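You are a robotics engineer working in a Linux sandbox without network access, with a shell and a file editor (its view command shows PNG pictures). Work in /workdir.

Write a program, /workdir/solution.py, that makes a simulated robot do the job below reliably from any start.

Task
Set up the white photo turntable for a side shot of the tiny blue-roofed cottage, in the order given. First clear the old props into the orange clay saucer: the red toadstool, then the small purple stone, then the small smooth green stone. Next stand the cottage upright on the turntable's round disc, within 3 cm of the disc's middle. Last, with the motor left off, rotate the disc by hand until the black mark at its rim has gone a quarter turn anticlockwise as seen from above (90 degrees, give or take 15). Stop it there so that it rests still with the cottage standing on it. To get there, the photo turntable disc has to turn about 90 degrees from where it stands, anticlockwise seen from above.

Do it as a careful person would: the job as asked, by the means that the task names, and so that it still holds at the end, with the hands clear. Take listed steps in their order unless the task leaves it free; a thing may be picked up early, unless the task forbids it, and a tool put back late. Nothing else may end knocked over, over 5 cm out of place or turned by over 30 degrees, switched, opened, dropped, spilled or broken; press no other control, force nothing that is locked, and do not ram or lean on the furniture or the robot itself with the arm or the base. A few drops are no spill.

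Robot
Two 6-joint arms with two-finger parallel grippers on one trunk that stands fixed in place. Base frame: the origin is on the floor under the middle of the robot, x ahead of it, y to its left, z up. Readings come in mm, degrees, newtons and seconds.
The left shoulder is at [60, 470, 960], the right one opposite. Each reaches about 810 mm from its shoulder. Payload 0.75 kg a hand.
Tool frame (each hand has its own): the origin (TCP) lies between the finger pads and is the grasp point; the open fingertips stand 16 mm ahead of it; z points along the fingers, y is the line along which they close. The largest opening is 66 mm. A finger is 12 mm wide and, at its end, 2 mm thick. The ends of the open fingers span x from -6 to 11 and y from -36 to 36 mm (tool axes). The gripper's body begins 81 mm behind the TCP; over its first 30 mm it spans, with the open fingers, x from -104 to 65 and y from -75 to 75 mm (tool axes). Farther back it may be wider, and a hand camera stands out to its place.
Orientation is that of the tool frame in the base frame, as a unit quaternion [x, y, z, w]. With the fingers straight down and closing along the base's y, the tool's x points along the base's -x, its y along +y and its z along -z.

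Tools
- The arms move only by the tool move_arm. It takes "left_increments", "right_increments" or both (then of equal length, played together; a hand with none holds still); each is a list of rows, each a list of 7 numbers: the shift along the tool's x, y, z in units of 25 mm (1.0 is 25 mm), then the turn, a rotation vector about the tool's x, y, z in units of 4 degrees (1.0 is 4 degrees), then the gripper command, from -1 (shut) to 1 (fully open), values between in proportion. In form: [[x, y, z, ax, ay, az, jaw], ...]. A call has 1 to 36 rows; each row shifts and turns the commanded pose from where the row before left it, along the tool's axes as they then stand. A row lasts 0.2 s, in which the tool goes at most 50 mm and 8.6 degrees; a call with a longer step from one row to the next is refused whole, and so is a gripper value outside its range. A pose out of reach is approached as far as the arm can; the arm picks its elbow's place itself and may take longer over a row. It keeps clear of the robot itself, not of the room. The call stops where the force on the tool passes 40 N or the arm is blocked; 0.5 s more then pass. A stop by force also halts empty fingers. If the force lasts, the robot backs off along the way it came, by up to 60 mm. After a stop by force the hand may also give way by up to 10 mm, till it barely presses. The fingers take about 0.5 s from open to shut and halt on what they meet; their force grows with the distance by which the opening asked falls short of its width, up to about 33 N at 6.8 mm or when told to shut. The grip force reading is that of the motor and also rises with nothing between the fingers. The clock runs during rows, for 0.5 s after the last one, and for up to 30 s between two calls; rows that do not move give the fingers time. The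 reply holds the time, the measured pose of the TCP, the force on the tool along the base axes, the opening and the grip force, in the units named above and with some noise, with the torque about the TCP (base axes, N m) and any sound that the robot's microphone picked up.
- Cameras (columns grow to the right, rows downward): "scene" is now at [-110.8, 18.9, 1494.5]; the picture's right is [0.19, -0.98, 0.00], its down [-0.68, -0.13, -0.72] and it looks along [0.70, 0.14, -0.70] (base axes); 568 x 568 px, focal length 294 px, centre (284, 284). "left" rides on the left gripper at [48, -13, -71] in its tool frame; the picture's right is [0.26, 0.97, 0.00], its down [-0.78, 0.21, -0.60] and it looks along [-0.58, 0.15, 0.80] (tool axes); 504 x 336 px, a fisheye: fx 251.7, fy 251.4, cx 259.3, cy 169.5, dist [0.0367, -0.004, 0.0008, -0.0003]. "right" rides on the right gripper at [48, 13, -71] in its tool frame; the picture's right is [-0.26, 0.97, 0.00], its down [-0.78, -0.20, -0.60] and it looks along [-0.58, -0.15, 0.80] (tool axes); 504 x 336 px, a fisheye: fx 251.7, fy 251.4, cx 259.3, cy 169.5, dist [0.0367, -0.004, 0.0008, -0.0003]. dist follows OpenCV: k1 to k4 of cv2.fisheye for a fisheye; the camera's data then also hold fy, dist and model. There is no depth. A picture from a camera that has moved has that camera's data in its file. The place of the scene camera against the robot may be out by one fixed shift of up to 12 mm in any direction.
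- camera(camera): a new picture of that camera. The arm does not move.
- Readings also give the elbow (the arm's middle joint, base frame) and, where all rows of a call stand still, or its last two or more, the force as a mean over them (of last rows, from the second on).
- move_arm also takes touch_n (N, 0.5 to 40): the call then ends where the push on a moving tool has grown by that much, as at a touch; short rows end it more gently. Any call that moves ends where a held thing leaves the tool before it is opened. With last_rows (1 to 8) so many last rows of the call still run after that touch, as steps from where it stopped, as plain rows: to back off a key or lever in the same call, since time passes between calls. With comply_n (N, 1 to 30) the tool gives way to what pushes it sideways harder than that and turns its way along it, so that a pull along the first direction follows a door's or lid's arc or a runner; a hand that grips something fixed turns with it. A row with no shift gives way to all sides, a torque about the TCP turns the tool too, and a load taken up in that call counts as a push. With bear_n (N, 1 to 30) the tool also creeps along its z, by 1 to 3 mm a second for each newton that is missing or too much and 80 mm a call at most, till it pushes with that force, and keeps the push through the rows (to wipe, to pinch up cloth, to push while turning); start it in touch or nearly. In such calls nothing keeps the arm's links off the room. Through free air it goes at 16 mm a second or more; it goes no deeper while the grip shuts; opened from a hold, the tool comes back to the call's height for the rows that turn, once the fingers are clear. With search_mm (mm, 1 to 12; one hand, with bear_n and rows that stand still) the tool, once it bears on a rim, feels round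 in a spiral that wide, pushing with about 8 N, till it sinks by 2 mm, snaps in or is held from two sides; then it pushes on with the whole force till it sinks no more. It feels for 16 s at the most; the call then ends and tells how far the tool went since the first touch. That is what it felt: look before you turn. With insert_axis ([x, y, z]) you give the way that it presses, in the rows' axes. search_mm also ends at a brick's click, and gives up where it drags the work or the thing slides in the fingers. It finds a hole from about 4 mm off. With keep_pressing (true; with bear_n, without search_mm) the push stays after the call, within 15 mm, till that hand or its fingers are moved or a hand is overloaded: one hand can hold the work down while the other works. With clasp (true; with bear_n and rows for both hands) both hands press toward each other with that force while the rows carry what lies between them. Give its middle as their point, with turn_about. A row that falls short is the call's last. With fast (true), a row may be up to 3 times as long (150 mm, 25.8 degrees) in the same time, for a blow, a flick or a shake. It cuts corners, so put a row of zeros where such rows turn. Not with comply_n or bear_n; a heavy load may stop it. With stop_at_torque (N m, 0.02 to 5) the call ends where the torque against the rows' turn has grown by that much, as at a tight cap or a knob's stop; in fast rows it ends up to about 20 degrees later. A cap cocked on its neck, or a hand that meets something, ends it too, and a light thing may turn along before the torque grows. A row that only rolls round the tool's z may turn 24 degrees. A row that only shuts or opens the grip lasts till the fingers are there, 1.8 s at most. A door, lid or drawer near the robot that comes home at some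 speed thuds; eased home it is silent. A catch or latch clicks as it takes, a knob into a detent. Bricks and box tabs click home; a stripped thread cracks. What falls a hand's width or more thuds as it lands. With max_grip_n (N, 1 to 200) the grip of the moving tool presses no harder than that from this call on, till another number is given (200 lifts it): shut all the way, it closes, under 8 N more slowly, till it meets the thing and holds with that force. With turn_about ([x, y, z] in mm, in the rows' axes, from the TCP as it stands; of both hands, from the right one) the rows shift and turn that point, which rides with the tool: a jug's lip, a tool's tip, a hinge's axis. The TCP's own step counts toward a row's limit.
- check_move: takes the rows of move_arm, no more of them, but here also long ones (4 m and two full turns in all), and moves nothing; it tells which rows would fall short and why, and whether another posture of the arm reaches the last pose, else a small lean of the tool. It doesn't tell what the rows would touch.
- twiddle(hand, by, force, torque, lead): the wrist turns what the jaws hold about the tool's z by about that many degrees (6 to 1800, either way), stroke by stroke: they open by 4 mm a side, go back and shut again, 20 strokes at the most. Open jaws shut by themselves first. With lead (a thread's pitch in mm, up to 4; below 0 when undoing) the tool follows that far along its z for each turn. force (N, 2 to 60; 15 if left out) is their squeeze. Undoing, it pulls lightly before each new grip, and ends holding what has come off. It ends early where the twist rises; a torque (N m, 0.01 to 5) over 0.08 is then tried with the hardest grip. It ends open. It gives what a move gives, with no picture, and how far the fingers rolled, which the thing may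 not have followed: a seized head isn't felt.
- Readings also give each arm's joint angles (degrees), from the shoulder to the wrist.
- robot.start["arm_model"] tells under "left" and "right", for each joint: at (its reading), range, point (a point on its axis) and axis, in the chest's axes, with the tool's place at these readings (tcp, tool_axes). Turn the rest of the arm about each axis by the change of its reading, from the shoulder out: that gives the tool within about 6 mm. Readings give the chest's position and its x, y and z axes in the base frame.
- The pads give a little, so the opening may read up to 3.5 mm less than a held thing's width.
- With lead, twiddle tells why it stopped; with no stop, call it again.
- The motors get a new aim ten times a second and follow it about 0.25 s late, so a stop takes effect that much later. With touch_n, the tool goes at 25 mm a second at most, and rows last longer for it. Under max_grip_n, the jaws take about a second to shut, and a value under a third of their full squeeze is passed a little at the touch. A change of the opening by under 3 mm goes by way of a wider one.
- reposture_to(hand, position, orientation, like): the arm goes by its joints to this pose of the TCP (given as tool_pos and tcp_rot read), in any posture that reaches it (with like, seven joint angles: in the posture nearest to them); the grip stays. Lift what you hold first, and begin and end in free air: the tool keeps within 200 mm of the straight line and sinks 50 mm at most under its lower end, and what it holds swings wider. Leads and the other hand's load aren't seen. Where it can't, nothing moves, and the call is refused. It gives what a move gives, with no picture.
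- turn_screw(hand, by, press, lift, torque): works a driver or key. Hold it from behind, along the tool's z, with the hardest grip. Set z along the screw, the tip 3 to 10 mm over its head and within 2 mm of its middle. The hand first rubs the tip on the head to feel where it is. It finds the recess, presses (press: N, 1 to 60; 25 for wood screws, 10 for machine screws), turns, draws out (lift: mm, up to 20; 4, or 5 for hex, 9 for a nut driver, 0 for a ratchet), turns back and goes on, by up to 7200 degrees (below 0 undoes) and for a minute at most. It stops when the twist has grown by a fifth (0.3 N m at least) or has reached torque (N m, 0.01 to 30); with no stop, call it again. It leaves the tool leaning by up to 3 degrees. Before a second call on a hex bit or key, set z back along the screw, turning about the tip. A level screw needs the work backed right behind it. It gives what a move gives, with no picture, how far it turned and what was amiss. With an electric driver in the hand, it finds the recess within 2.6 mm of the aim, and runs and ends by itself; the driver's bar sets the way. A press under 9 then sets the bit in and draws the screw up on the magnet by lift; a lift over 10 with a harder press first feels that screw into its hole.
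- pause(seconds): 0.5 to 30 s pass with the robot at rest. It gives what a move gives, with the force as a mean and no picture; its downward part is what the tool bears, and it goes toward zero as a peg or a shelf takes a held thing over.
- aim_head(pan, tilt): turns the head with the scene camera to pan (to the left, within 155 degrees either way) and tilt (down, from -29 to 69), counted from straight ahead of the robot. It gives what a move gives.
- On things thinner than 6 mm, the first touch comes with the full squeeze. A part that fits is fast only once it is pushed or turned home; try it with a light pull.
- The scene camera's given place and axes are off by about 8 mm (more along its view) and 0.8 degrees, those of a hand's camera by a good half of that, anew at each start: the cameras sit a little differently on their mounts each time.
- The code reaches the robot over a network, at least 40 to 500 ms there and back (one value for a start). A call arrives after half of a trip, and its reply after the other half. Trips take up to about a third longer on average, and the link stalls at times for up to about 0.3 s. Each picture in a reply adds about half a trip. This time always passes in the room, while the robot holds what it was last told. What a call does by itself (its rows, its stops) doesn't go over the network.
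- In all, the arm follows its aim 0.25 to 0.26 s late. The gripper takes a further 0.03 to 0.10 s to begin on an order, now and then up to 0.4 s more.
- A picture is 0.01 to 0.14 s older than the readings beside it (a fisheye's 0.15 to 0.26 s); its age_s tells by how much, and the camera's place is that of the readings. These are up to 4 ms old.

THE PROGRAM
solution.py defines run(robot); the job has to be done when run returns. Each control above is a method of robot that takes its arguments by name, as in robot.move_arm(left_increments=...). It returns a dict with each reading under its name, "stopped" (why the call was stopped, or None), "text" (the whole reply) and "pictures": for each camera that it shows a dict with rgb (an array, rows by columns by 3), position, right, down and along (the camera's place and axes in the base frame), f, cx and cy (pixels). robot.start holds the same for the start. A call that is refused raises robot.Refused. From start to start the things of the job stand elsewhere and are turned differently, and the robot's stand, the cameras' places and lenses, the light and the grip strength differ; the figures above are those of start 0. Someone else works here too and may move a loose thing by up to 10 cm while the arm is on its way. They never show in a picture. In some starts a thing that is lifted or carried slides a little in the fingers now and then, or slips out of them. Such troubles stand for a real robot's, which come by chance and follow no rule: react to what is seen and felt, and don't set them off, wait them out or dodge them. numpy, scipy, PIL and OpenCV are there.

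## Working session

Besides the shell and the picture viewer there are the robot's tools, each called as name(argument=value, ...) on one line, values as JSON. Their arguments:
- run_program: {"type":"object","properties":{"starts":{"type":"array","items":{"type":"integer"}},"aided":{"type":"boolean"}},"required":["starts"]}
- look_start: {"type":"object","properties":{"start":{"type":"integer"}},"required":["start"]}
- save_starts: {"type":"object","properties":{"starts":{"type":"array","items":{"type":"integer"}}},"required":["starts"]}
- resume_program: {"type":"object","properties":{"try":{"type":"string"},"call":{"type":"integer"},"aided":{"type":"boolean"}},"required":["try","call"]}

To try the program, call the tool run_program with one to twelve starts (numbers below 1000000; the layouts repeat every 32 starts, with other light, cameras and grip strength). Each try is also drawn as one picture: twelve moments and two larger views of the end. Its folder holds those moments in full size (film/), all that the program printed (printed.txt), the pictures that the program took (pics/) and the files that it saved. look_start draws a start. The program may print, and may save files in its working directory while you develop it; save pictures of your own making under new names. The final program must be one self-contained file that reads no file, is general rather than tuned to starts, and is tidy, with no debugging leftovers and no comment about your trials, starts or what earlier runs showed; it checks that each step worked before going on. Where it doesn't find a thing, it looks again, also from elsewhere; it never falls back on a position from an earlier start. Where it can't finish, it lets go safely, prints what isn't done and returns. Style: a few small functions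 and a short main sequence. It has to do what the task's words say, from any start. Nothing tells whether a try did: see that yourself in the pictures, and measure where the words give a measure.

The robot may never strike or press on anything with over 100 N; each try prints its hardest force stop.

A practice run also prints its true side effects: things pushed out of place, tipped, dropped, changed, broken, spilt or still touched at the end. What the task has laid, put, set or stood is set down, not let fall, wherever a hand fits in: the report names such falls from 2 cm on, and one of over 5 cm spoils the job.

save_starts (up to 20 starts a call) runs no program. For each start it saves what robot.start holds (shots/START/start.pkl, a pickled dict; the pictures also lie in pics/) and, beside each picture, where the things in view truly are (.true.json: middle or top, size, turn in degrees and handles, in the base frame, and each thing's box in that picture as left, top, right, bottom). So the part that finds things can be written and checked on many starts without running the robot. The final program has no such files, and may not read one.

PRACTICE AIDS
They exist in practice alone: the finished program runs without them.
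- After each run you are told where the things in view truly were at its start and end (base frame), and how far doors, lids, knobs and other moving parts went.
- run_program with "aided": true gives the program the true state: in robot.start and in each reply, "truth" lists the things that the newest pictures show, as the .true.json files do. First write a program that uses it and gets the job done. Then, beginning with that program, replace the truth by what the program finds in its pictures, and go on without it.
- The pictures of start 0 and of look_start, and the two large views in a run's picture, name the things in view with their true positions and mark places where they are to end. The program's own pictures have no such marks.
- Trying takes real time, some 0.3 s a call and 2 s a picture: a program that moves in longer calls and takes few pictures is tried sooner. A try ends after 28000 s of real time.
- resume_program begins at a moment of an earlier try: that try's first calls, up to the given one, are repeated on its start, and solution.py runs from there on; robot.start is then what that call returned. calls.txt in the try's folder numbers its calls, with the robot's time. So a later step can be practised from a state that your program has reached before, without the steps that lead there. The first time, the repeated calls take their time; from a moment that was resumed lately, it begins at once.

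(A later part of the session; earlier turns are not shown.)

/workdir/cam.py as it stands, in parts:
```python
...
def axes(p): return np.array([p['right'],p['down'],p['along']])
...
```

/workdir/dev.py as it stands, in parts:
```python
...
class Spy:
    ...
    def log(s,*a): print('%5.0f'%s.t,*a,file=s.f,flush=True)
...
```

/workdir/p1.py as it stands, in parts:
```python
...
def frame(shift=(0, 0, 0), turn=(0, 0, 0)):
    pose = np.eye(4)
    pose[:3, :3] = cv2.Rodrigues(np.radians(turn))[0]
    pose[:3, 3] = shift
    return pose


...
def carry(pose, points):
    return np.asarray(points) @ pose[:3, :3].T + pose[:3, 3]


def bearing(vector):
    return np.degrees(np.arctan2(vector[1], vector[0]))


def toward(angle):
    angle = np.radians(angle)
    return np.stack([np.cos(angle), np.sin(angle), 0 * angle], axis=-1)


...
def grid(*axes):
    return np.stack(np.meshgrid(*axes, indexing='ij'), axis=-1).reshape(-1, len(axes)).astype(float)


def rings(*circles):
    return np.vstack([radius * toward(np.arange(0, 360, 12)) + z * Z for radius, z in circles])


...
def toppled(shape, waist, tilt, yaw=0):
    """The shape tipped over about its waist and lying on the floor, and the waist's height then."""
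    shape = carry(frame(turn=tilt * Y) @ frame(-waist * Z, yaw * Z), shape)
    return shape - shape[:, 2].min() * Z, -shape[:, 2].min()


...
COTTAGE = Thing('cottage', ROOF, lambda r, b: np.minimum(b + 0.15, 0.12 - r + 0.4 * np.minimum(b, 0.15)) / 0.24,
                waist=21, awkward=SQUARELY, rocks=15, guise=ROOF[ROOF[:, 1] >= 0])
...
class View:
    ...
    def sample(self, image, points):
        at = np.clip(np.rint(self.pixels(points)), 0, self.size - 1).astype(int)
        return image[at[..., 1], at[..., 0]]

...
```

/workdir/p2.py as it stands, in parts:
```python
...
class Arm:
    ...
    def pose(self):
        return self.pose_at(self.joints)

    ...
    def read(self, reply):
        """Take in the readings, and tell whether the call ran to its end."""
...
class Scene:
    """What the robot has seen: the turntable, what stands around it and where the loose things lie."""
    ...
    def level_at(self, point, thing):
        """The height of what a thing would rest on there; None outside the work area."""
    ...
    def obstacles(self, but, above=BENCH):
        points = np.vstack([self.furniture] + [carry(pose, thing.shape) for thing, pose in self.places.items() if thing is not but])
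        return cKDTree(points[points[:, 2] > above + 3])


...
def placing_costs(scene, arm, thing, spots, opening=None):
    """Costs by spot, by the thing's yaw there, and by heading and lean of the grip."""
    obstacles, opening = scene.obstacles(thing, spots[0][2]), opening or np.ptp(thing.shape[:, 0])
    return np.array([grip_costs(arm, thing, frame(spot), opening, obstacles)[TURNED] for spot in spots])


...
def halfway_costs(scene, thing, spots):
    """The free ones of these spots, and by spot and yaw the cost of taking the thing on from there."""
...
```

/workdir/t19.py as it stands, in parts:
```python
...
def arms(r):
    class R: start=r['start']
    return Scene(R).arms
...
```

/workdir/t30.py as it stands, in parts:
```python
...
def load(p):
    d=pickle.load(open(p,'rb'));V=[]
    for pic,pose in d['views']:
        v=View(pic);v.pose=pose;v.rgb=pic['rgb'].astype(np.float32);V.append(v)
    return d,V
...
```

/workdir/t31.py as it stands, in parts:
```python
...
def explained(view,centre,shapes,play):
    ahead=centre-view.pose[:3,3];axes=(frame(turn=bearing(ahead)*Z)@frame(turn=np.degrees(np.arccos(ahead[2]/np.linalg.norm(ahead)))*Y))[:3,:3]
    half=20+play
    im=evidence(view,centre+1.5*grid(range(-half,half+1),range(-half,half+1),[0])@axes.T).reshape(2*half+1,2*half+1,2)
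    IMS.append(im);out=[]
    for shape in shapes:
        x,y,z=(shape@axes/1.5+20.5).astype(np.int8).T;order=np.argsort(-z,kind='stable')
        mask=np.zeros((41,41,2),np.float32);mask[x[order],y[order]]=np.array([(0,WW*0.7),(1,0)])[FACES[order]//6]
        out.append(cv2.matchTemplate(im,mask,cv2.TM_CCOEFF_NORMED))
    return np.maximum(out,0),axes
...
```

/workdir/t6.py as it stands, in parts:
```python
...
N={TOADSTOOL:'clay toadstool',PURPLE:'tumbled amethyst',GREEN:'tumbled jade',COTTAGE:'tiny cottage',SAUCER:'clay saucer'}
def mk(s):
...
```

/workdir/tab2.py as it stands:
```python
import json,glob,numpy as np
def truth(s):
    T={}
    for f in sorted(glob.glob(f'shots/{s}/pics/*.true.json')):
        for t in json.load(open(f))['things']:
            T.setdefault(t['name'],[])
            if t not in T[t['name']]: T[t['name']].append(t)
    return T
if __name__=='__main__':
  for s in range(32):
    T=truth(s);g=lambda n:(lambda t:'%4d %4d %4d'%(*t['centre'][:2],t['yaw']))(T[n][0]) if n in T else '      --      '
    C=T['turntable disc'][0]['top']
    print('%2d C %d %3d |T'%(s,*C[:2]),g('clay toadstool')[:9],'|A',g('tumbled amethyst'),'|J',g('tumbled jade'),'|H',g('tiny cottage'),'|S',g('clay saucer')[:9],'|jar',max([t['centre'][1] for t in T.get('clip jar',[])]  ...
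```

View /workdir/v/a.png

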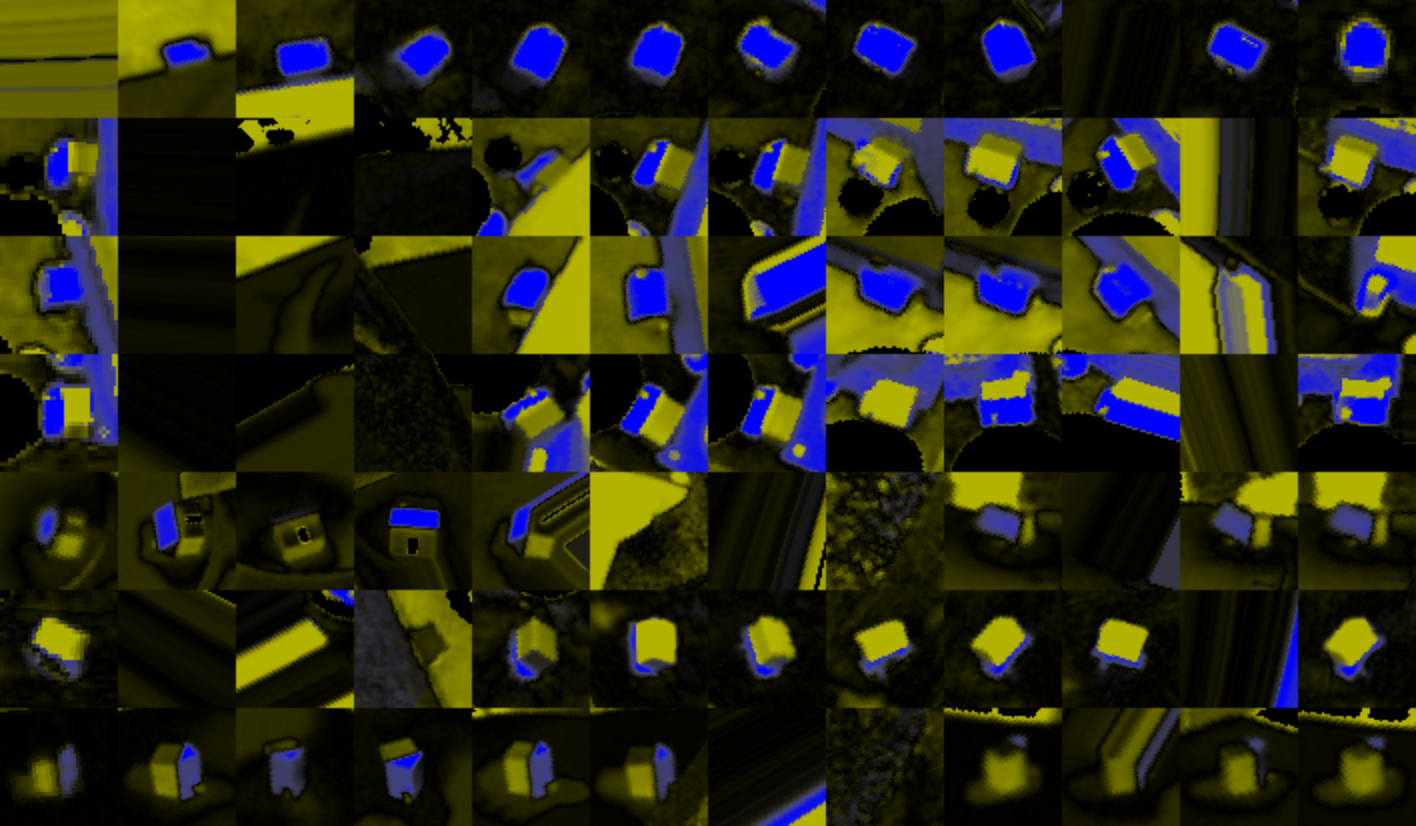

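```bash
cd /workdir && cat > t32.py <<'E'
from t31 import *
from t6 import N
def scene_of(d):
    sc=Scene(types.SimpleNamespace(start=d['start']));sc.table=d['table'];sc.furniture=d['furniture']
    for t,n in N.items():
        e=d['T'][n]
        if t is not COTTAGE: sc.places[t]=frame((*e['centre'][:2],e['foot_top_z'][0]),0*Z if t.round else e['yaw']*Z)
    return sc
def peaks(sc,V):
    feet=carry(sc.table,grid(range(-195,190,6),range(-650,160,6),[0]))
    feet=np.array([foot+level*Z for foot in feet if (level:=sc.level_at(foot,COTTAGE))])
    feet=feet[sc.obstacles(None).query(feet+15*Z)[0]>9]
    score=0
    for v in V:
        im=np.dstack([v.red,v.blue,0.25*np.log(v.light+8)])
        inner=v.sample(im,feet[:,None]+rings((6,17))[::6]).mean(axis=1,keepdims=True);outer=v.sample(im,feet[:,None]+rings((34,10))[::2])
        score=score+np.minimum(np.percentile(np.linalg.norm(inner-outer,axis=2),20,axis=1),0.25)
    out=[]
    for _ in range(6):
        i=score.argmax();out.append((feet[i],score[i]));score[np.linalg.norm(feet-feet[i],axis=1)<30]=0
    return out
if __name__=='__main__':
  for p in sorted(sum([glob.glob(f'sets/{a}*') for a in sys.argv[1:]],[])):
    d,V=load(p);T=d['T']['tiny cottage'];c=np.array(T['centre']);t0=time.time()
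    if c[2]<0: continue
    P=peaks(scene_of(d),V);D=[np.linalg.norm((f-c)[:2]) for f,s in P]
    print(p[5:-4],T['tilt'],'rank',np.argmin(D),'d %.0f'%min(D),np.array([s for f,s in P[:4]]),'%.0fs'%(time.time()-t0),flush=True)
E
OMP_NUM_THREADS=1 python t32.py 0
```

```text
013_100_003 0 rank 2 d 14 [2.38 2.36 2.3  2.23] 0s
013_108_003 0 rank 0 d 10 [3.   2.53 2.36 2.35] 0s
013_109_003 0 rank 1 d 9 [2.77 2.76 2.56 2.54] 0s
013_114_003 0 rank 1 d 14 [2.83 2.76 2.29 2.14] 0s
013_119_003 0 rank 0 d 9 [2.77 2.75 2.7  2.5 ] 0s
013_127_003 0 rank 1 d 11 [2.83 2.78 2.68 2.68] 0s
014_129_003 0 rank 1 d 10 [2.6  2.55 2.48 2.43] 0s
014_130_003 0 rank 4 d 10 [2.64 2.57 2.57 2.56] 0s
014_131_003 0 rank 0 d 5 [2.84 2.55 2.49 2.48] 0s
014_134_003 0 rank 0 d 9 [2.64 2.6  2.6  2.6 ] 0s
014_140_003 0 rank 0 d 8 [2.72 2.64 2.41 2.36] 0s
014_141_003 0 rank 0 d 11 [2.77 2.71 2.62 2.51] 0s
014_155_003 0 rank 0 d 8 [2.54 2.44 2.38 2.31] 0s
014_159_003 0 rank 0 d 7 [2.93 2.77 2.76 2.75] 0s
015_160_003 0 rank 1 d 1 [2.8  2.66 2.56 2.42] 0s
015_160_022 84 rank 4 d 2 [2.47 2.41 2.31 2.24] 0s
015_162_003 0 rank 1 d 11 [2.57 2.53 2.45 2.45] 0s
015_166_003 0 rank 1 d 12 [2.75 2.68 2.55 2.49] 0s
015_166_022 21 rank 2 d 86 [2.67 2.54 2.49 2.47] 0s
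015_169_003 0 rank 2 d 12 [2.59 2.53 2.52 2.51] 0s
015_169_021 84 rank 5 d 84 [2.56 2.39 2.35 2.33] 0s
016_193_003 0 rank 1 d 7 [2.71 2.7  2.45 2.43] 0s
016_193_032 0 rank 3 d 269 [2.7  2.65 2.61 2.29] 0s
016_193_048 81 rank 3 d 280 [2.7  2.66 2.48 2.32] 0s
016_193_063 0 rank 4 d 8 [2.64 2.62 2.52 2.32] 0s
016_193_079 0 rank 3 d 268 [2.7  2.63 2.5  2.36] 0s
016_195_003 0 rank 0 d 11 [2.87 2.49 2.47 2.37] 0s
016_195_030 0 rank 5 d 256 [2.73 2.53 2.47 2.43] 0s
016_204_003 0 rank 0 d 8 [2.76 2.45 2.32 2.28] 0s
016_204_029 0 rank 5 d 3 [2.68 2.53 2.52 2.52] 0s
016_215_003 0 rank 1 d 5 [2.81 2.76 2.73 2.69] 0s
016_215_031 0 rank 2 d 9 [3.   2.92 2.67 2.61] 0s
016_215_044 0 rank 2 d 9 [2.84 2.84 2.64 2.63] 0s
016_215_057 0 rank 2 d 7 [2.87 2.86 2.66 2.62] 0s
016_215_070 0 rank 3 d 3 [2.92 2.79 2.71 2.69] 0s
016_215_083 0 rank 3 d 3 [2.9  2.78 2.75 2.66] 0s
016_215_096 0 rank 3 d 7 [2.91 2.87 2.67 2.63] 0s
016_215_109 0 rank 2 d 11 [2.84 2.82 2.68 2.65] 0s
016_215_122 0 rank 2 d 12 [2.88 2.85 2.65 2.59] 0s
016_215_135 0 rank 2 d 7 [2.87 2.86 2.65 2.62] 0s
016_215_148 0 rank 2 d 3 [2.94 2.81 2.65 2.6 ] 0s
016_219_003 0 rank 4 d 15 [2.66 2.63 2.47 2.36] 0s
016_219_028 135 rank 5 d 9 [2.65 2.62 2.54 2.53] 0s
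016_223_003 0 rank 0 d 6 [2.95 2.56 2.52 2.51] 0s
016_223_032 0 rank 5 d 14 [2.77 2.63 2.56 2.54] 0s
016_223_046 0 rank 1 d 20 [2.73 2.64 2.54 2.53] 0s
016_223_060 0 rank 3 d 2 [2.68 2.54 2.53 2.52] 0s
016_223_075 0 rank 5 d 11 [2.78 2.61 2.54 2.54] 0s
016_223_089 0 rank 2 d 15 [2.7  2.54 2.53 2.52] 0s
016_223_104 0 rank 2 d 14 [2.75 2.61 2.59 2.56] 0s
016_223_119 84 rank 5 d 276 [2.7  2.54 2.52 2.52] 0s
016_223_135 0 rank 3 d 283 [2.72 2.59 2.56 2.56] 0s
016_223_150 0 rank 5 d 8 [2.68 2.56 2.54 2.54] 0s
```

```bash
cd /workdir && python - <<'E'
s=open('t32.py').read()
a=s.index('    score=0');b=s.index('if __name__')
s=s[:a]+'''    out=[]
    for tint in COTTAGE.tint,lambda r,b:(0.2-abs(r-0.05))/0.12:
        score=0
        for v in V:
            im=np.clip(tint(v.red,v.blue),0,1.5)*(v.light>30)
            inner=v.sample(im,feet[:,None]+rings((6,20))[::6]).mean(axis=1);outer=v.sample(im,feet[:,None]+rings((32,10))[::2])
            score=score+np.maximum(inner-np.percentile(outer,75,axis=1),0)
        for _ in range(2):
            i=score.argmax();out.append((feet[i],score[i]));score[np.linalg.norm(feet-feet[i],axis=1)<40]=0
    return out
'''+s[b:].replace("'rank',np.argmin(D),'d %.0f'%min(D)","np.round(D)")
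open('t32.py','w').write(s)
E
rm sets/016_215_0[4-9]* sets/016_215_1*; OMP_NUM_THREADS=1 python t32.py 0
```

```text
013_100_003 0 [  1. 157.  25. 161.] [11.31  2.79  2.69  2.27] 1s
013_108_003 0 [  4. 128.  14. 252.] [8.95 1.12 9.26 5.38] 1s
013_109_003 0 [ 11. 290.  22.  22.] [14.32  0.72  8.56  4.35] 1s
013_114_003 0 [ 14. 215.   6. 240.] [12.6   0.67  8.32  3.77] 1s
013_119_003 0 [  5. 315.  17.  97.] [13.29  0.9   7.54  5.46] 1s
013_127_003 0 [  5. 235.  20.  79.] [10.16  0.79  9.07  5.76] 1s
014_129_003 0 [  2. 157.  18. 148.] [11.    0.94  6.95  4.65] 1s
014_130_003 0 [  8. 226. 190.  26.] [12.56  2.02  3.66  3.65] 1s
014_131_003 0 [  7. 114.  19. 193.] [10.81  1.5   7.91  5.08] 1s
014_134_003 0 [  6. 201.  15. 191.] [12.79  1.4   4.38  3.93] 1s
014_140_003 0 [  3. 132.   9. 309.] [9.89 1.16 6.76 3.51] 1s
014_141_003 0 [  8. 200.  17. 100.] [12.66  0.73  9.18  5.69] 1s
014_155_003 0 [  0. 115.  13. 223.] [10.04  1.23  6.16  5.31] 1s
014_159_003 0 [  6. 521.  20.  20.] [11.05  0.82  9.7   6.2 ] 1s
015_160_003 0 [  7. 155.  14. 263.] [13.22  2.27  4.51  3.57] 1s
015_160_022 84 [  2. 109. 301.  25.] [7.57 2.31 3.19 2.51] 1s
015_162_003 0 [  8. 287.  16. 207.] [9.89 0.99 6.22 5.23] 1s
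015_166_003 0 [  6. 203.  18. 217.] [10.57  1.67  4.28  3.6 ] 1s
015_166_022 21 [  4. 121. 318.  18.] [7.83 1.41 4.11 3.05] 1s
015_169_003 0 [  2. 177.  14. 198.] [13.09  0.95  6.14  5.63] 1s
015_169_021 84 [  7.  52. 352. 305.] [7.04 1.06 5.65 5.21] 1s
016_193_003 0 [  1. 270.  19. 163.] [9.51 0.95 7.71 3.63] 1s
016_193_032 0 [  8. 169. 466. 234.] [4.95 0.83 3.67 3.52] 0s
016_193_048 81 [  7.  48. 531. 236.] [4.66 1.22 3.58 3.16] 1s
016_193_063 0 [  6.  56. 228. 508.] [6.93 2.33 4.04 3.45] 1s
016_193_079 0 [  4. 160. 455. 234.] [5.2  0.93 3.53 3.5 ] 1s
016_195_003 0 [  6.  38.  17. 232.] [12.78  1.46  5.77  4.16] 1s
016_195_030 0 [  6. 217. 481. 441.] [8.39 1.3  3.97 3.76] 1s
016_204_003 0 [  3. 298.  17. 297.] [12.36  1.77  5.79  4.68] 1s
016_204_029 0 [  3. 223. 228. 482.] [6.84 2.13 5.44 4.36] 1s
016_215_003 0 [  5. 307.  18.  97.] [14.37  1.6   8.02  5.82] 1s
016_215_031 0 [  3. 327.  15. 201.] [12.56  1.53  7.52  5.92] 1s
016_219_003 0 [  3. 189.  10. 233.] [8.9  0.78 5.86 5.18] 1s
016_219_028 135 [  4. 154.   9. 228.] [ 0.66  0.59 11.15  4.91] 1s
016_223_003 0 [  5. 295.  21. 119.] [12.61  1.94  6.13  4.68] 0s
016_223_032 0 [ 11. 196. 276.  26.] [14.37  1.86  4.5   4.03] 0s
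016_223_046 0 [  9. 194. 279.  27.] [13.69  1.76  4.94  3.97] 1s
016_223_060 0 [  8. 203. 264. 271.] [14.15  1.73  4.67  4.07] 1s
016_223_075 0 [  8. 194. 275. 257.] [14.27  1.82  4.83  3.88] 1s
016_223_089 0 [  8. 196. 273.  26.] [14.4   1.79  5.05  4.  ] 1s
016_223_104 0 [  5. 193. 276.  22.] [13.67  1.93  5.11  4.56] 1s
016_223_119 84 [ 12. 236. 504. 463.] [2.7  1.8  5.08 3.78] 1s
016_223_135 0 [  8. 223. 556. 514.] [7.57 1.83 5.38 3.32] 1s
016_223_150 0 [  7. 233. 503. 462.] [7.75 1.87 5.16 4.16] 1s
```

```bash
cd /workdir && awk '($1>=424 && $1<=440) || ($1>=772 && $1<=810) || ($1>=1049 && $1<=1066)' runs/016_start223/trace.txt | sed -E 's/  +/ /g' | cut -c1-170; grep -E "plan (red|pur|gre)" runs/016_start223/dev.txt | sed -E 's/  +/ /g' 
```

```text
426.9 l aim [-61.3 44.8 32.7 2.1 45.1 -4. ] lag [-0.2 -0.3 -1. 0.3 -0.5 -0.2] raw [33.8 45. ] p [ 385.7 -119.3 1117.4] F [-13 24 -9] w 56.0
429.2 l aim [-61.2 54.6 45.5 4.9 23.2 -7.3] lag [-0. -0.2 -0.5 -0.2 0.4 0.2] raw [43.5 57.2] p [ 401.3 -150.7 966. ] F [ 2 -4 7] w 56.0
430.5 l aim [-61.2 54.6 45.5 4.9 23.2 -7.3] lag [-0.1 -0.3 -0.5 0.3 0.2 -0.2] raw [43.6 57.3] p [ 401.1 -150.5 964.6] F [-4 6 4] w 56.0
434.4 l aim [-60.2 82. -0.9 -1. 40.7 -0.3] lag [ 0.1 1.4 -3.2 -0.1 1. -0.1] raw [69.3 13.6] p [ 431. -199.3 935.1] F [-6 7 6] w 56.0
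435.7 l aim [-60.3 78.6 5.1 -0.7 37. -0.6] lag [ 0. -3.7 5.1 0.2 -3.3 -0.4] raw [70.8 11.8] p [ 431.4 -200.1 929.3] F [-1 -1 2] w 56.0
438.6 l aim [-60.3 78.6 5.1 -0.7 37. -0.6] lag [ 0.1 -0.4 -1.1 -0.1 0.1 0.2] raw [67.7 17.5] p [ 430.8 -200.2 933.1] F [-10 18 1] w 0.0
773.2 l aim [-63.3 54.6 45.5 18.3 24.9 -23.7] lag [ 0. -0.4 -0.4 -0.7 0.1 0.7] raw [43.8 57. ] p [ 396.7 -150.9 963.5] F [ 2 -5 5] w 55.6
777.6 l aim [-60.1 74.5 13.3 -1. 35.2 -0.4] lag [ 0.1 -0.3 -1.2 -0.5 0. 0.6] raw [63.6 25.6] p [ 429.2 -191. 926.6] F [-18 28 -1] w 55.6
779.0 l aim [-60.3 72.8 16.2 -0.9 32.7 -0.4] lag [-0.1 -2.6 -0.1 0.5 -0.4 -0.5] raw [64.2 27.3] p [ 428. -192. 910.7] F [ 16 -27 -1] w 55.6
780.5 l aim [-60.3 73.4 17.1 -0.6 31.4 -0.7] lag [-0.1 -2.1 -0.5 0.6 0.3 -0.7] raw [64.3 28.7] p [ 428.4 -192.6 903.2] F [ 14 -23 1] w 55.6
781.5 l aim [-60.3 73.5 16.1 -0.4 32. -1.1] lag [-0.1 -1.8 -0.4 0.4 -0.1 -0.2] raw [64.1 27.6] p [ 429.7 -192.7 912.2] F [-12 21 -3] w 55.6
782.9 l aim [-60.4 73.3 17.4 -0.5 31.2 -0.7] lag [-0.2 -2. 0.1 0.2 -0.3 -0.1] raw [64.2 28.3] p [ 429.3 -192. 906.2] F [ 2 -3 -1] w 55.6
785.2 l aim [-60.4 73.3 17.4 -0.5 31.2 -0.7] lag [-0.1 -2.2 0.1 0.4 0.1 -0.6] raw [64.2 28.5] p [ 428.8 -193.2 906. ] F [ 15 -28 1] w 28.8
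787.3 l aim [-60.2 73.5 11.1 -1.1 36.7 0.1] lag [-0. -1.4 1. 0. -1.2 0. ] raw [63.6 21.4] p [ 429.3 -193.5 952.2] F [-15 25 -1] w 28.8
788.7 l aim [-60.2 73.4 16.8 -1. 35.3 0.1] lag [0. 0. 0. 0. 0. 0.] raw [62.1 28.1] p [ 426.1 -188. 925.9] F [-18 31 0] w 28.8
791.6 l aim [-60.2 67.2 15.9 -1.3 33.2 0.4] lag [0. 0. 0. 0. 0. 0.] raw [56. 27.1] p [ 427.4 -191.8 1020.7] F [-15 25 -4] w 28.8
794.0 l aim [-60.2 62.7 16. -1.4 31. 0.5] lag [0. 0. 0. 0. 0. 0.] raw [51.5 27.1] p [ 425.2 -188.1 1086.2] F [ 3 -5 6] w 28.8
795.5 l aim [-60.3 59.6 24. -1.3 27.2 0.5] lag [0. 0. 0. 0. 0. 0.] raw [48.3 35.3] p [ 422.3 -183.3 1071.9] F [-17 30 -9] w 28.8
797.7 l aim [-60.2 47.9 21.2 -1.3 24.9 0.4] lag [-0. -2.5 0.1 -0.7 -0.8 0.9] raw [39.3 32.2] p [ 409.6 -157.2 1219.4] F [ 2 -5 -4] w 28.8
801.1 l aim [-60.2 53.1 33.3 -1.4 22.8 0.5] lag [-0. 0.1 0.9 -0.6 -0.5 0.5] raw [41.8 43.6] p [ 415.7 -168.7 1099.3] F [ 3 -2 6] w 28.8
802.8 l aim [-60.4 45.5 33.3 -0.9 41.5 -0.5] lag [-0.1 -2.3 0.5 0. 0. 0.1] raw [36.5 44. ] p [ 395.3 -132.5 1104.2] F [ 16 -26 6] w 28.8
805.0 l aim [-60.3 54.7 45.3 -0.3 23.2 -1.1] lag [-0. 0.2 0.5 -0.5 0.1 0.8] raw [43.2 56.2] p [ 405.9 -151.5 978.3] F [-3 5 3] w 28.8
806.9 l aim [-60.2 74.6 13.5 -1. 35. -0.4] lag [ 0.2 -0.7 1.3 -0.3 -1.1 0.5] raw [64.1 23.3] p [ 428.5 -194. 935.7] F [-15 28 -1] w 28.8
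808.2 l aim [-60.2 73.4 15.2 -0.9 33.4 -0.4] lag [ 0.1 -2.8 3.4 -0. -2.1 0.3] raw [64.9 23. ] p [ 429.2 -195.2 928.8] F [-4 4 -2] w 28.8
809.7 l aim [-60.2 73.4 15.2 -0.9 33.4 -0.4] lag [ 0.1 -2.6 3.8 -0.1 -2.4 0.4] raw [64.8 22.4] p [ 429.2 -195.4 933.9] F [-12 17 -3] w 39.6
1049.0 l aim [-60.2 73.2 17.6 -1.5 31.1 0.4] lag [ 0.1 -2.3 -0.4 -0.7 -0.1 0.8] raw [64.1 29.4] p [ 427.5 -192. 901. ] F [ 3 -5 0] w 28.4
1051.0 l aim [-60.3 73.5 11.7 -1. 37. -0.2] lag [-0. -1.1 0.6 0. -0.9 0. ] raw [63.2 22.7] p [ 428.1 -192.5 948.2] F [-16 27 -1] w 28.8
1053.1 l aim [-60.4 52. 44.8 -0.4 24. -0.9] lag [-0.1 -3.2 -0.1 0. -0.1 -0.1] raw [43.9 56.1] p [ 404. -149.8 965.3] F [ 13 -24 -3] w 28.8
1055.0 l aim [-60.3 46.6 32.7 -1. 40.9 -0.1] lag [ 0. -3.2 -0.6 0.1 -0.2 0. ] raw [38.6 44.4] p [ 396.1 -137.4 1077.4] F [ 0 0 -9] w 28.8
1058.9 l aim [-15.8 25.8 66.2 -43.4 51.2 60.3] lag [ 0.2 -2.5 -0. -0.3 0.3 0.1] raw [17.1 77.3] p [ 563. 209.2 1077.1] F [21 -8 2] w 28.8
1060.1 l aim [-15.9 28.2 66.2 -43.4 51.2 60.3] lag [ 0.1 -0. -0.3 -0.3 0. 0.1] raw [17. 77.7] p [ 561.5 209.4 1075.7] F [ 4 -1 6] w 28.8
1062.0 l aim [-19.6 37.2 58.6 -42.4 48.7 58.4] lag [-0. -0. -1.2 -0.3 -0. 0. ] raw [26. 71.1] p [ 584.5 170.4 1034.9] F [-21 6 -6] w 28.8
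1063.2 l aim [-19.7 35.6 62.1 -44.2 45.6 60.9] lag [-0.2 -1.2 0.5 -0.2 -0.2 0.6] raw [25.6 72.8] p [ 587.5 169.9 1033. ] F [19 -5 10] w 28.8
1064.7 l aim [-19.7 35.6 62.1 -44.2 45.6 60.9] lag [-0. -1.1 -0.1 -0.1 -0.1 0. ] raw [25.6 73.4] p [ 585.3 169.6 1029.4] F [11 -4 3] w 39.8
 84 plan red toadstool 4.4 left 330 [50, 0] 50 [ 456. -105. 884.] 42 41
 104 plan red toadstool 2.2 left 330 [50, 0] 50 [ 456. -105. 884.] 41 41
 137 plan purple stone 8.8 left 180 [35, 0] 30 [439. -73. 884.] 45 24
 155 plan purple stone 9.3 left 165 [40, 0] 30 [439. -73. 884.] 46 24
 181 plan purple stone 7.8 left 165 [40, 0] 30 [439. -73. 884.] 0 24
 204 plan green stone 0.9 right 15 [10, 0] 10 [ 424. -101. 884.] 75 67
 222 plan green stone 0.9 right 345 [10, 0] 10 [ 424. -101. 884.] 75 67
 244 plan green stone 0.6 right 345 [10, 0] 10 [423. -93. 884.] 74 65
```

```bash
cd /workdir && cat > t33.py <<'E'
from t6 import *
np.set_printoptions(precision=0,suppress=True,linewidth=220)
s=int(sys.argv[1]);sc=mk(s);t=COTTAGE
for p in PROPS: sc.places[p]=frame(sc.places[SAUCER][:3,3]+4*Z)
xs,ys=range(-180,61,20),range(-380,-189,15)
spots,c=halfway_costs(sc,t,grid(xs,ys,[BENCH]));c=c.min(axis=(1,2,3))-4
M=np.full((len(xs),len(ys)),np.nan)
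for p,k in zip(spots-sc.table[:3,3],c): M[xs.index(round(p[0])),ys.index(round(p[1]))]=min(k-1.5*(p[0]<-140),99)
print(sc.table[:3,3],np.array(ys));print(np.c_[list(xs),M])
for r in 90,100,108:
    sp=carry(sc.table,r*toward(np.arange(190,280,20))+DISC*Z);print(r,placing_costs(sc,sc.arms[1],t,sp).min(axis=(1,2,3)))
E
python t33.py 31
```

```text
[590. 170.   0.] [-380 -365 -350 -335 -320 -305 -290 -275 -260 -245 -230 -215 -200]
[[-180.   17.    7.    6.    6.   nan   nan   nan   nan   nan   nan   nan   nan   nan]
 [-160.   99.   13.    7.   nan   nan   nan   nan   nan   nan   nan   nan   nan   nan]
 [-140.   99.   99.   11.   nan   nan   nan   nan   nan   nan   nan   nan   nan   nan]
 [-120.   99.   99.   99.   nan   nan   nan   nan   nan   nan   nan   nan   nan   nan]
 [-100.   99.   99.   99.   99.   nan   nan   nan   nan   nan   nan   nan   nan   nan]
 [ -80.   99.   99.   99.   99.   99.   nan   nan   nan   nan   nan   nan   nan   99.]
 [ -60.   99.   99.   99.   99.   99.   99.   17.   99.   99.   99.   99.   99.   99.]
 [ -40.   99.   99.   99.   99.   99.   99.   99.   99.   99.   99.   99.   99.   99.]
 [ -20.   99.   99.   99.   99.   99.   99.   99.   99.   99.   99.   99.   99.   99.]
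 [   0.   99.   99.   99.   99.   99.   99.   99.   99.   99.   99.   99.   99.   99.]
 [  20.   99.   99.   99.   99.   99.   99.   99.   99.   99.   99.   99.   99.   99.]
 [  40.   99.   99.   99.   99.   99.   99.   99.   99.   99.   99.   99.   99.   99.]
 [  60.   99.   99.   99.   99.   99.   99.   99.   99.   99.   99.   99.   99.   99.]]
90 [inf inf  8. inf inf]
100 [inf  7.  5.  6. inf]
108 [inf  5.  3.  4. inf]
```

```bash
cd /workdir && cat > t34.py <<'E'
import sys,pickle,glob,time,types
from p2 import *
from t32 import scene_of,load
np.set_printoptions(precision=2,suppress=True,linewidth=200)
def cottage_skin():
    cells = grid(range(-18, 19), range(-15, 16), range(35))
    x, y, z = abs(cells).T
    depth = np.where(z < 19, [16 - x, 12 - y, z], [18 - x, 34 - y - z, z - 19]).min(axis=0)
    return cells[depth // 2 == 0]
SKIN=cottage_skin()
FORMS=[toppled(SKIN,16,t,y)[0] for t,y in((0,0),(84,0),(82,90),(135,90))]
def colours(view):
    roof=np.clip(COTTAGE.tint(view.red,view.blue),0,1.5)/1.5*(view.light>20)
    walls=np.clip((0.2-abs(view.red-0.05))/0.12,0,1)*(view.light>70)*(1-roof)
    return np.dstack([roof,0.7*walls]).astype(np.float32)
def spots(views,feet):
    scores=0
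    for view in views:
        inner,outer=[view.sample(colours(view),feet[:,None]+rings(ring)[::2]) for ring in((6,20),(32,10))]
        scores+=np.maximum(inner.mean(axis=1)-np.percentile(outer,75,axis=1),0)
    return feet[scores.argmax(axis=0)]
def fit(views,skin,foot):
    turns=[frame(turn=yaw*Z) for yaw in range(0,360,10)];shifts=1.5*grid(range(-10,11),range(-10,11),[0]);support=0
    for view in views:
        sight=foot+15*Z-view.pose[:3,3];axes=Rotation.align_vectors(sight,Z)[0].as_matrix()
        cut=view.sample(colours(view),foot+15*Z+1.5*grid(range(-35,36),range(-35,36),[0])@axes.T).reshape(71,71,2)
        likeness=[]
        for turn in turns:
            x,y,depth=(carry(turn,skin-15*Z)@axes/1.5+20.5).astype(np.int8).T;order=np.argsort(-depth,kind='stable')
            model=np.full((41,41,2),np.median(cut,axis=(0,1)));model[x[order],y[order]]=np.where(SKIN[order,2:]<19,(0,0.5),(1,0))
            likeness.append(cv2.matchTemplate(cut,model,cv2.TM_CCOEFF_NORMED).clip(0)**4)
        x,y,_=np.rint(shifts@axes/1.5+15).astype(int).T
        support+=(maximum_filter(likeness,(1,5,5))+0.2*np.array(likeness))[:,x,y]
    turn,shift=np.unravel_index(support.argmax(),support.shape)
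    return support.max(),frame(foot+shifts[shift])@turns[turn]
if __name__=='__main__':
  for p in sorted(sum([glob.glob(f'sets/{a}*') for a in sys.argv[1:]],[])):
    d,V=load(p);T=d['T']['tiny cottage'];c=np.array(T['centre']);t0=time.time();sc=scene_of(d)
    feet=carry(sc.table,grid(range(-195,190,6),range(-650,160,6),[0]))
    feet=np.array([foot+level*Z for foot in feet if (level:=sc.level_at(foot,COTTAGE))])
    out=''
    for foot in spots(V,feet):
        R=[fit(V,f,foot) for f in FORMS];s=np.array([r[0] for r in R]);pose=R[s.argmax()][1]
        out+=' | %d %4.0f %-14s %s'%(s.argmax(),bearing(pose[:,0]),(pose[:2,3]-c[:2]).round().astype(int),s.round(1))
    print(p[5:-4],T['tilt'],'%4d'%T['yaw'],out,'%.0fs'%(time.time()-t0),flush=True)
E
(OMP_NUM_THREADS=1 python t34.py 015 016_19 016_20 > /tmp/a0.txt & OMP_NUM_THREADS=1 python t34.py 013 014_1[34] 016_21 016_223_1 >/tmp/a1.txt; wait; cat /tmp/a0.txt /tmp/a1.txt | sed -E 's/  +/ /g')
```

```text
015_160_003 0 -2 | 0 0 [6 4] [2.9 2.1 2. 0.8] | 0 170 [-4 5] [1.7 0.8 1. 0.1] 6s
015_160_022 84 4 | 2 -80 [7 7] [0.3 1.2 1.2 0.4] | 2 -80 [7 7] [0.3 1. 1.1 0.5] 6s
015_162_003 0 -133 | 0 50 [-2 4] [1.6 1. 1.3 0.6] | 2 -50 [ 14 -115] [0. 0.1 0.1 0.1] 6s
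015_162_021 42 124 | 2 180 [ 9434 -105978] [0.2 0.1 0.2 0.1] | 3 10 [ 9657 -106317] [0. 0. 0.1 0.1] 5s
015_166_003 0 -142 | 0 30 [-3 0] [1.8 1.3 1.6 1. ] | 3 150 [ 78 -198] [0. 0. 0. 0.] 5s
015_166_022 21 1 | 0 0 [-1 4] [1.5 1.2 1.1 0.3] | 2 130 [-139 -8] [0. 0.1 0.1 0. ] 5s
015_169_003 0 -1 | 0 0 [4 0] [2. 1.5 1.3 0.5] | 2 0 [ 138 -152] [0. 0.1 0.1 0.1] 5s
015_169_021 84 -1 | 2 -90 [2 2] [0.3 1.1 1.3 0.5] | 2 -90 [2 4] [0.3 1.1 1.2 0.6] 5s
016_193_003 0 -139 | 0 40 [ 0 -2] [1.3 0.9 1. 0.5] | 0 40 [-4 -4] [1.1 0.8 0.8 0.1] 5s
016_193_032 0 -135 | 0 50 [3 0] [1.9 0.7 1.5 0.6] | 3 180 [-158 -168] [0. 0. 0. 0.1] 5s
016_193_048 81 -145 | 2 -50 [0 3] [1.3 1.4 2.1 0.3] | 3 180 [ -83 -213] [0. 0. 0.1 0.1] 5s
016_193_063 0 -75 | 0 100 [2 0] [3.2 1. 2. 0.4] | 3 180 [ -80 -205] [0. 0. 0. 0.1] 5s
016_193_079 0 -29 | 0 150 [ 2 -2] [2.7 1. 1. 0.3] | 3 180 [-160 -164] [0. 0.1 0. 0.1] 5s
016_195_003 0 33 | 0 40 [ 6 -1] [1.5 1.4 1.1 0.6] | 0 40 [8 0] [1.6 1.5 1.2 0.7] 5s
016_195_030 0 -31 | 0 150 [ 8 -1] [4.9 1.2 1.7 0.6] | 2 30 [ 106 -442] [0. 0. 0. 0.] 5s
016_204_003 0 -114 | 0 70 [ 0 -1] [2.3 1. 1.6 0.7] | 0 70 [-6 -1] [1.7 0.9 0.9 0. ] 5s
016_204_029 0 -105 | 0 70 [ 3 -2] [3.1 0.6 2. 0.7] | 2 60 [ 81 -447] [0. 0.1 0.1 0. ] 5s
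013_100_003 0 -40 | 0 140 [-3 5] [3.3 1.8 2.6 1.1] | 0 130 [-1 -4] [2. 1.4 1.4 0.2] 6s
013_108_003 0 -114 | 0 70 [6 0] [1. 0.5 0.7 0.2] | 0 70 [5 0] [0.9 0.5 0.6 0.2] 6s
013_109_003 0 -29 | 0 150 [-3 -6] [2.3 1.2 1.4 0.6] | 0 140 [-12 -4] [1.5 0.6 0.8 0. ] 5s
013_114_003 0 99 | 2 -150 [-2 -5] [1.3 1. 1.5 0.8] | 2 -150 [-3 -3] [1.3 1. 1.5 1. ] 6s
013_119_003 0 22 | 0 110 [ 5 -1] [1.5 1. 1.1 0.5] | 0 30 [-1 4] [1.2 0.8 0.8 0.1] 5s
013_127_003 0 -175 | 0 0 [-2 -2] [1.3 0.9 0.8 0.3] | 0 0 [-4 0] [1.1 0.8 0.6 0.1] 5s
014_130_003 0 -133 | 0 50 [-1 4] [3.5 2. 2.8 1.5] | 3 -30 [ 136 -143] [0. 0. 0. 0.] 5s
014_131_003 0 33 | 1 -110 [10 5] [0.9 1. 0.8 0.4] | 3 -160 [ 23 -199] [0. 0. 0. 0.] 5s
014_134_003 0 -142 | 0 40 [1 2] [2.6 1.7 2.2 1.3] | 3 -20 [ 96 -197] [0. 0. 0. 0.] 5s
014_140_003 0 -114 | 0 70 [0 0] [1.1 0.6 0.8 0.4] | 3 180 [-304 67] [0. 0. 0. 0.] 5s
014_141_003 0 -29 | 0 150 [-2 -6] [2. 1. 1.3 0.5] | 0 140 [-8 -6] [1.5 0.8 0.9 0.1] 5s
016_215_003 0 22 | 0 30 [2 4] [1.7 1.3 1.2 0.6] | 0 30 [-2 4] [1.4 1. 1. 0.1] 5s
016_215_031 0 21 | 0 120 [4 2] [1.4 0.7 0.8 0.6] | 2 20 [ -42 -159] [0. 0. 0.1 0. ] 5s
016_219_003 0 -4 | 0 0 [ 5 -2] [1.4 1.1 1. 0.4] | 3 -90 [ 91 -67] [0. 0.1 0.1 0.1] 5s
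016_219_028 135 -59 | 3 30 [8 2] [0. 0.3 0.2 1.2] | 3 30 [8 2] [0. 0.3 0.3 1.2] 5s
016_223_104 0 120 | 0 120 [-6 1] [3.4 2.1 2.1 0.5] | 3 -40 [ 255 -144] [0. 0. 0. 0.] 5s
016_223_119 84 121 | 1 100 [-4 -4] [0.6 2.8 2.3 0.2] | 3 -40 [ 95 -507] [0. 0. 0. 0.] 6s
016_223_135 0 45 | 0 50 [-4 1] [3.2 0.7 0.9 0.3] | 2 -40 [ 182 -545] [0. 0. 0. 0.] 5s
016_223_150 0 61 | 0 60 [-4 0] [4.2 0.6 1.5 0.6] | 3 180 [ 86 -475] [0. 0. 0. 0.] 5s
```

```bash
cd /workdir && python - <<'E'
s=open('t34.py').read()
a=s.index("        cut=view.sample(colours");b=s.index("        likeness=[]")
s=s[:a]+'''        cut=np.log(view.sample(view.rgb,foot+15*Z+1.5*grid(range(-35,36),range(-35,36),[0])@axes.T)+8)
        r,g,b=(cut-np.median(cut,axis=0)).T
        roof=np.clip(np.minimum((b-r)/0.5,-r/0.3),0,1)
        walls=np.clip(np.hypot(np.minimum(r-g,0),b-g)/0.35,0,0.7)*(1-roof)*(r-g<0.2)
        cut=np.dstack([roof,walls]).reshape(71,71,2)
'''+s[b:].replace("np.full((41,41,2),np.median(cut,axis=(0,1)))","np.zeros((41,41,2),np.float32)")
open('t34.py','w').write(s)
E
(OMP_NUM_THREADS=1 python t34.py 015 016_19 016_20 > /tmp/a0.txt & OMP_NUM_THREADS=1 python t34.py 013 014_1[34] 016_21 016_223_1 >/tmp/a1.txt; wait; cat /tmp/a0.txt /tmp/a1.txt | sed -E 's/  +/ /g; s/ \| ([^|]*)\|.*\] \[/ \1 [/')
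```

```text
015_160_003 0 -2 0 0 [5 4] [6.4 2.7 2.5 0.7]  [3.9 0.7 1. 0.1] 5s
015_160_022 84 4 2 -90 [6 4] [0.2 0.5 0.6 0.1]  [0.2 0.7 0.6 0.1] 5s
015_162_003 0 -133 0 50 [-2 4] [6.1 2. 3.7 0.9]  [2.3 2.5 2. 1. ] 6s
015_162_021 42 124 3 -10 [ 9434 -105957] [0. 0. 0. 0.]  [0. 0.2 0.2 0.2] 5s
015_166_003 0 -142 0 40 [-3 2] [6.5 2.4 3.3 1. ]  [0. 0.1 0.2 0.1] 6s
015_166_022 21 1 0 0 [-2 3] [1.3 0.9 0.9 0.2]  [0. 0.1 0.1 0. ] 6s
015_169_003 0 -1 0 0 [2 0] [7.2 2.8 3.1 1. ]  [0. 0.2 0.2 0.2] 6s
015_169_021 84 -1 2 -90 [0 0] [0.2 0.5 0.7 0.2]  [0.2 0.7 0.8 0.3] 6s
016_193_003 0 -139 0 40 [-4 -2] [6.2 2.5 3.6 0.9]  [5.7 2.1 3.1 0.3] 6s
016_193_032 0 -135 0 50 [ 0 -1] [2. 0.5 1. 0.3]  [0.4 0.2 0.4 0.1] 6s
016_193_048 81 -145 2 -50 [-2 0] [0.5 1.2 1.6 0.2]  [0.5 0.2 0.3 0.1] 6s
016_193_063 0 -75 0 100 [ 0 -1] [2.7 0.8 1.5 0.4]  [0.5 0.2 0.3 0.1] 6s
016_193_079 0 -29 0 150 [ 0 -1] [3. 0.7 0.8 0.2]  [0.4 0.2 0.4 0.1] 6s
016_195_003 0 33 0 30 [ 5 -1] [5.7 2.5 3.1 1.3]  [5.6 2.5 3.1 1.3] 6s
016_195_030 0 -31 0 150 [ 6 -2] [4.2 0.9 1.4 0.5]  [0. 0.1 0.2 0.2] 6s
016_204_003 0 -114 0 70 [ 0 -1] [4. 1.2 2.7 0.7]  [3.8 1. 1.3 0.1] 6s
016_204_029 0 -105 0 70 [ 2 -3] [2.7 0.7 1.7 0.6]  [0. 0.1 0.2 0.2] 6s
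013_100_003 0 -40 0 140 [-5 3] [2.8 1.6 1.5 0.5]  [1.5 1.2 1. 0.1] 5s
013_108_003 0 -114 0 70 [ 2 -2] [3.8 1.3 2.6 1. ]  [3.9 1.4 2.7 0.4] 5s
013_109_003 0 -29 0 150 [-8 -6] [7. 3.6 3.1 1.1]  [6.2 1.7 2.2 0.1] 5s
013_114_003 0 99 0 100 [-5 -5] [6.3 2.6 5.4 1.5]  [6.4 2.5 5.5 1.6] 5s
013_119_003 0 22 0 20 [0 2] [6.2 3.1 3.7 1.5]  [6. 2.3 2.9 0.1] 5s
013_127_003 0 -175 0 10 [-7 1] [4.5 2.7 2.4 0.8]  [4.3 2.4 2.1 0.3] 6s
014_130_003 0 -133 0 50 [-1 4] [6.2 2. 3.6 1. ]  [0. 0.1 0.2 0.1] 6s
014_131_003 0 33 0 30 [ 5 -1] [5.3 2.2 3.2 1.3]  [0. 0.2 0.1 0.2] 6s
014_134_003 0 -142 0 40 [0 2] [6.3 2.6 3.3 0.9]  [0. 0.1 0.2 0.1] 6s
014_140_003 0 -114 0 70 [-2 -2] [3.6 1.3 2.7 1.1]  [0.7 0.4 0.4 0.1] 6s
014_141_003 0 -29 0 150 [-6 -5] [6.7 3.4 3.1 1. ]  [6.4 2.3 2.3 0.1] 5s
016_215_003 0 22 0 20 [0 2] [6.5 3.2 3.8 1.6]  [6.2 2.3 3.1 0.2] 6s
016_215_031 0 21 0 20 [2 3] [5.9 2.8 3.5 1.3]  [0. 0.2 0.2 0.2] 6s
016_219_003 0 -4 0 0 [ 0 -3] [5.5 2.2 2.5 0.7]  [2.4 2.5 2.1 1. ] 6s
016_219_028 135 -59 3 -150 [ 1 -2] [0. 0.4 0.4 2.9]  [0. 0.5 0.4 3. ] 6s
016_223_104 0 120 0 120 [-6 1] [6.7 2.3 2.3 0.6]  [0. 0.1 0.2 0.1] 6s
016_223_119 84 121 1 100 [-4 -4] [0.5 2.3 1.9 0.5]  [0. 0.1 0.2 0.1] 6s
016_223_135 0 45 0 50 [-6 1] [2.7 0.7 1.1 0.3]  [0. 0.1 0.2 0.1] 5s
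016_223_150 0 61 0 60 [-4 0] [3.3 0.7 1.5 0.6]  [0. 0.2 0.2 0.2] 5s
```

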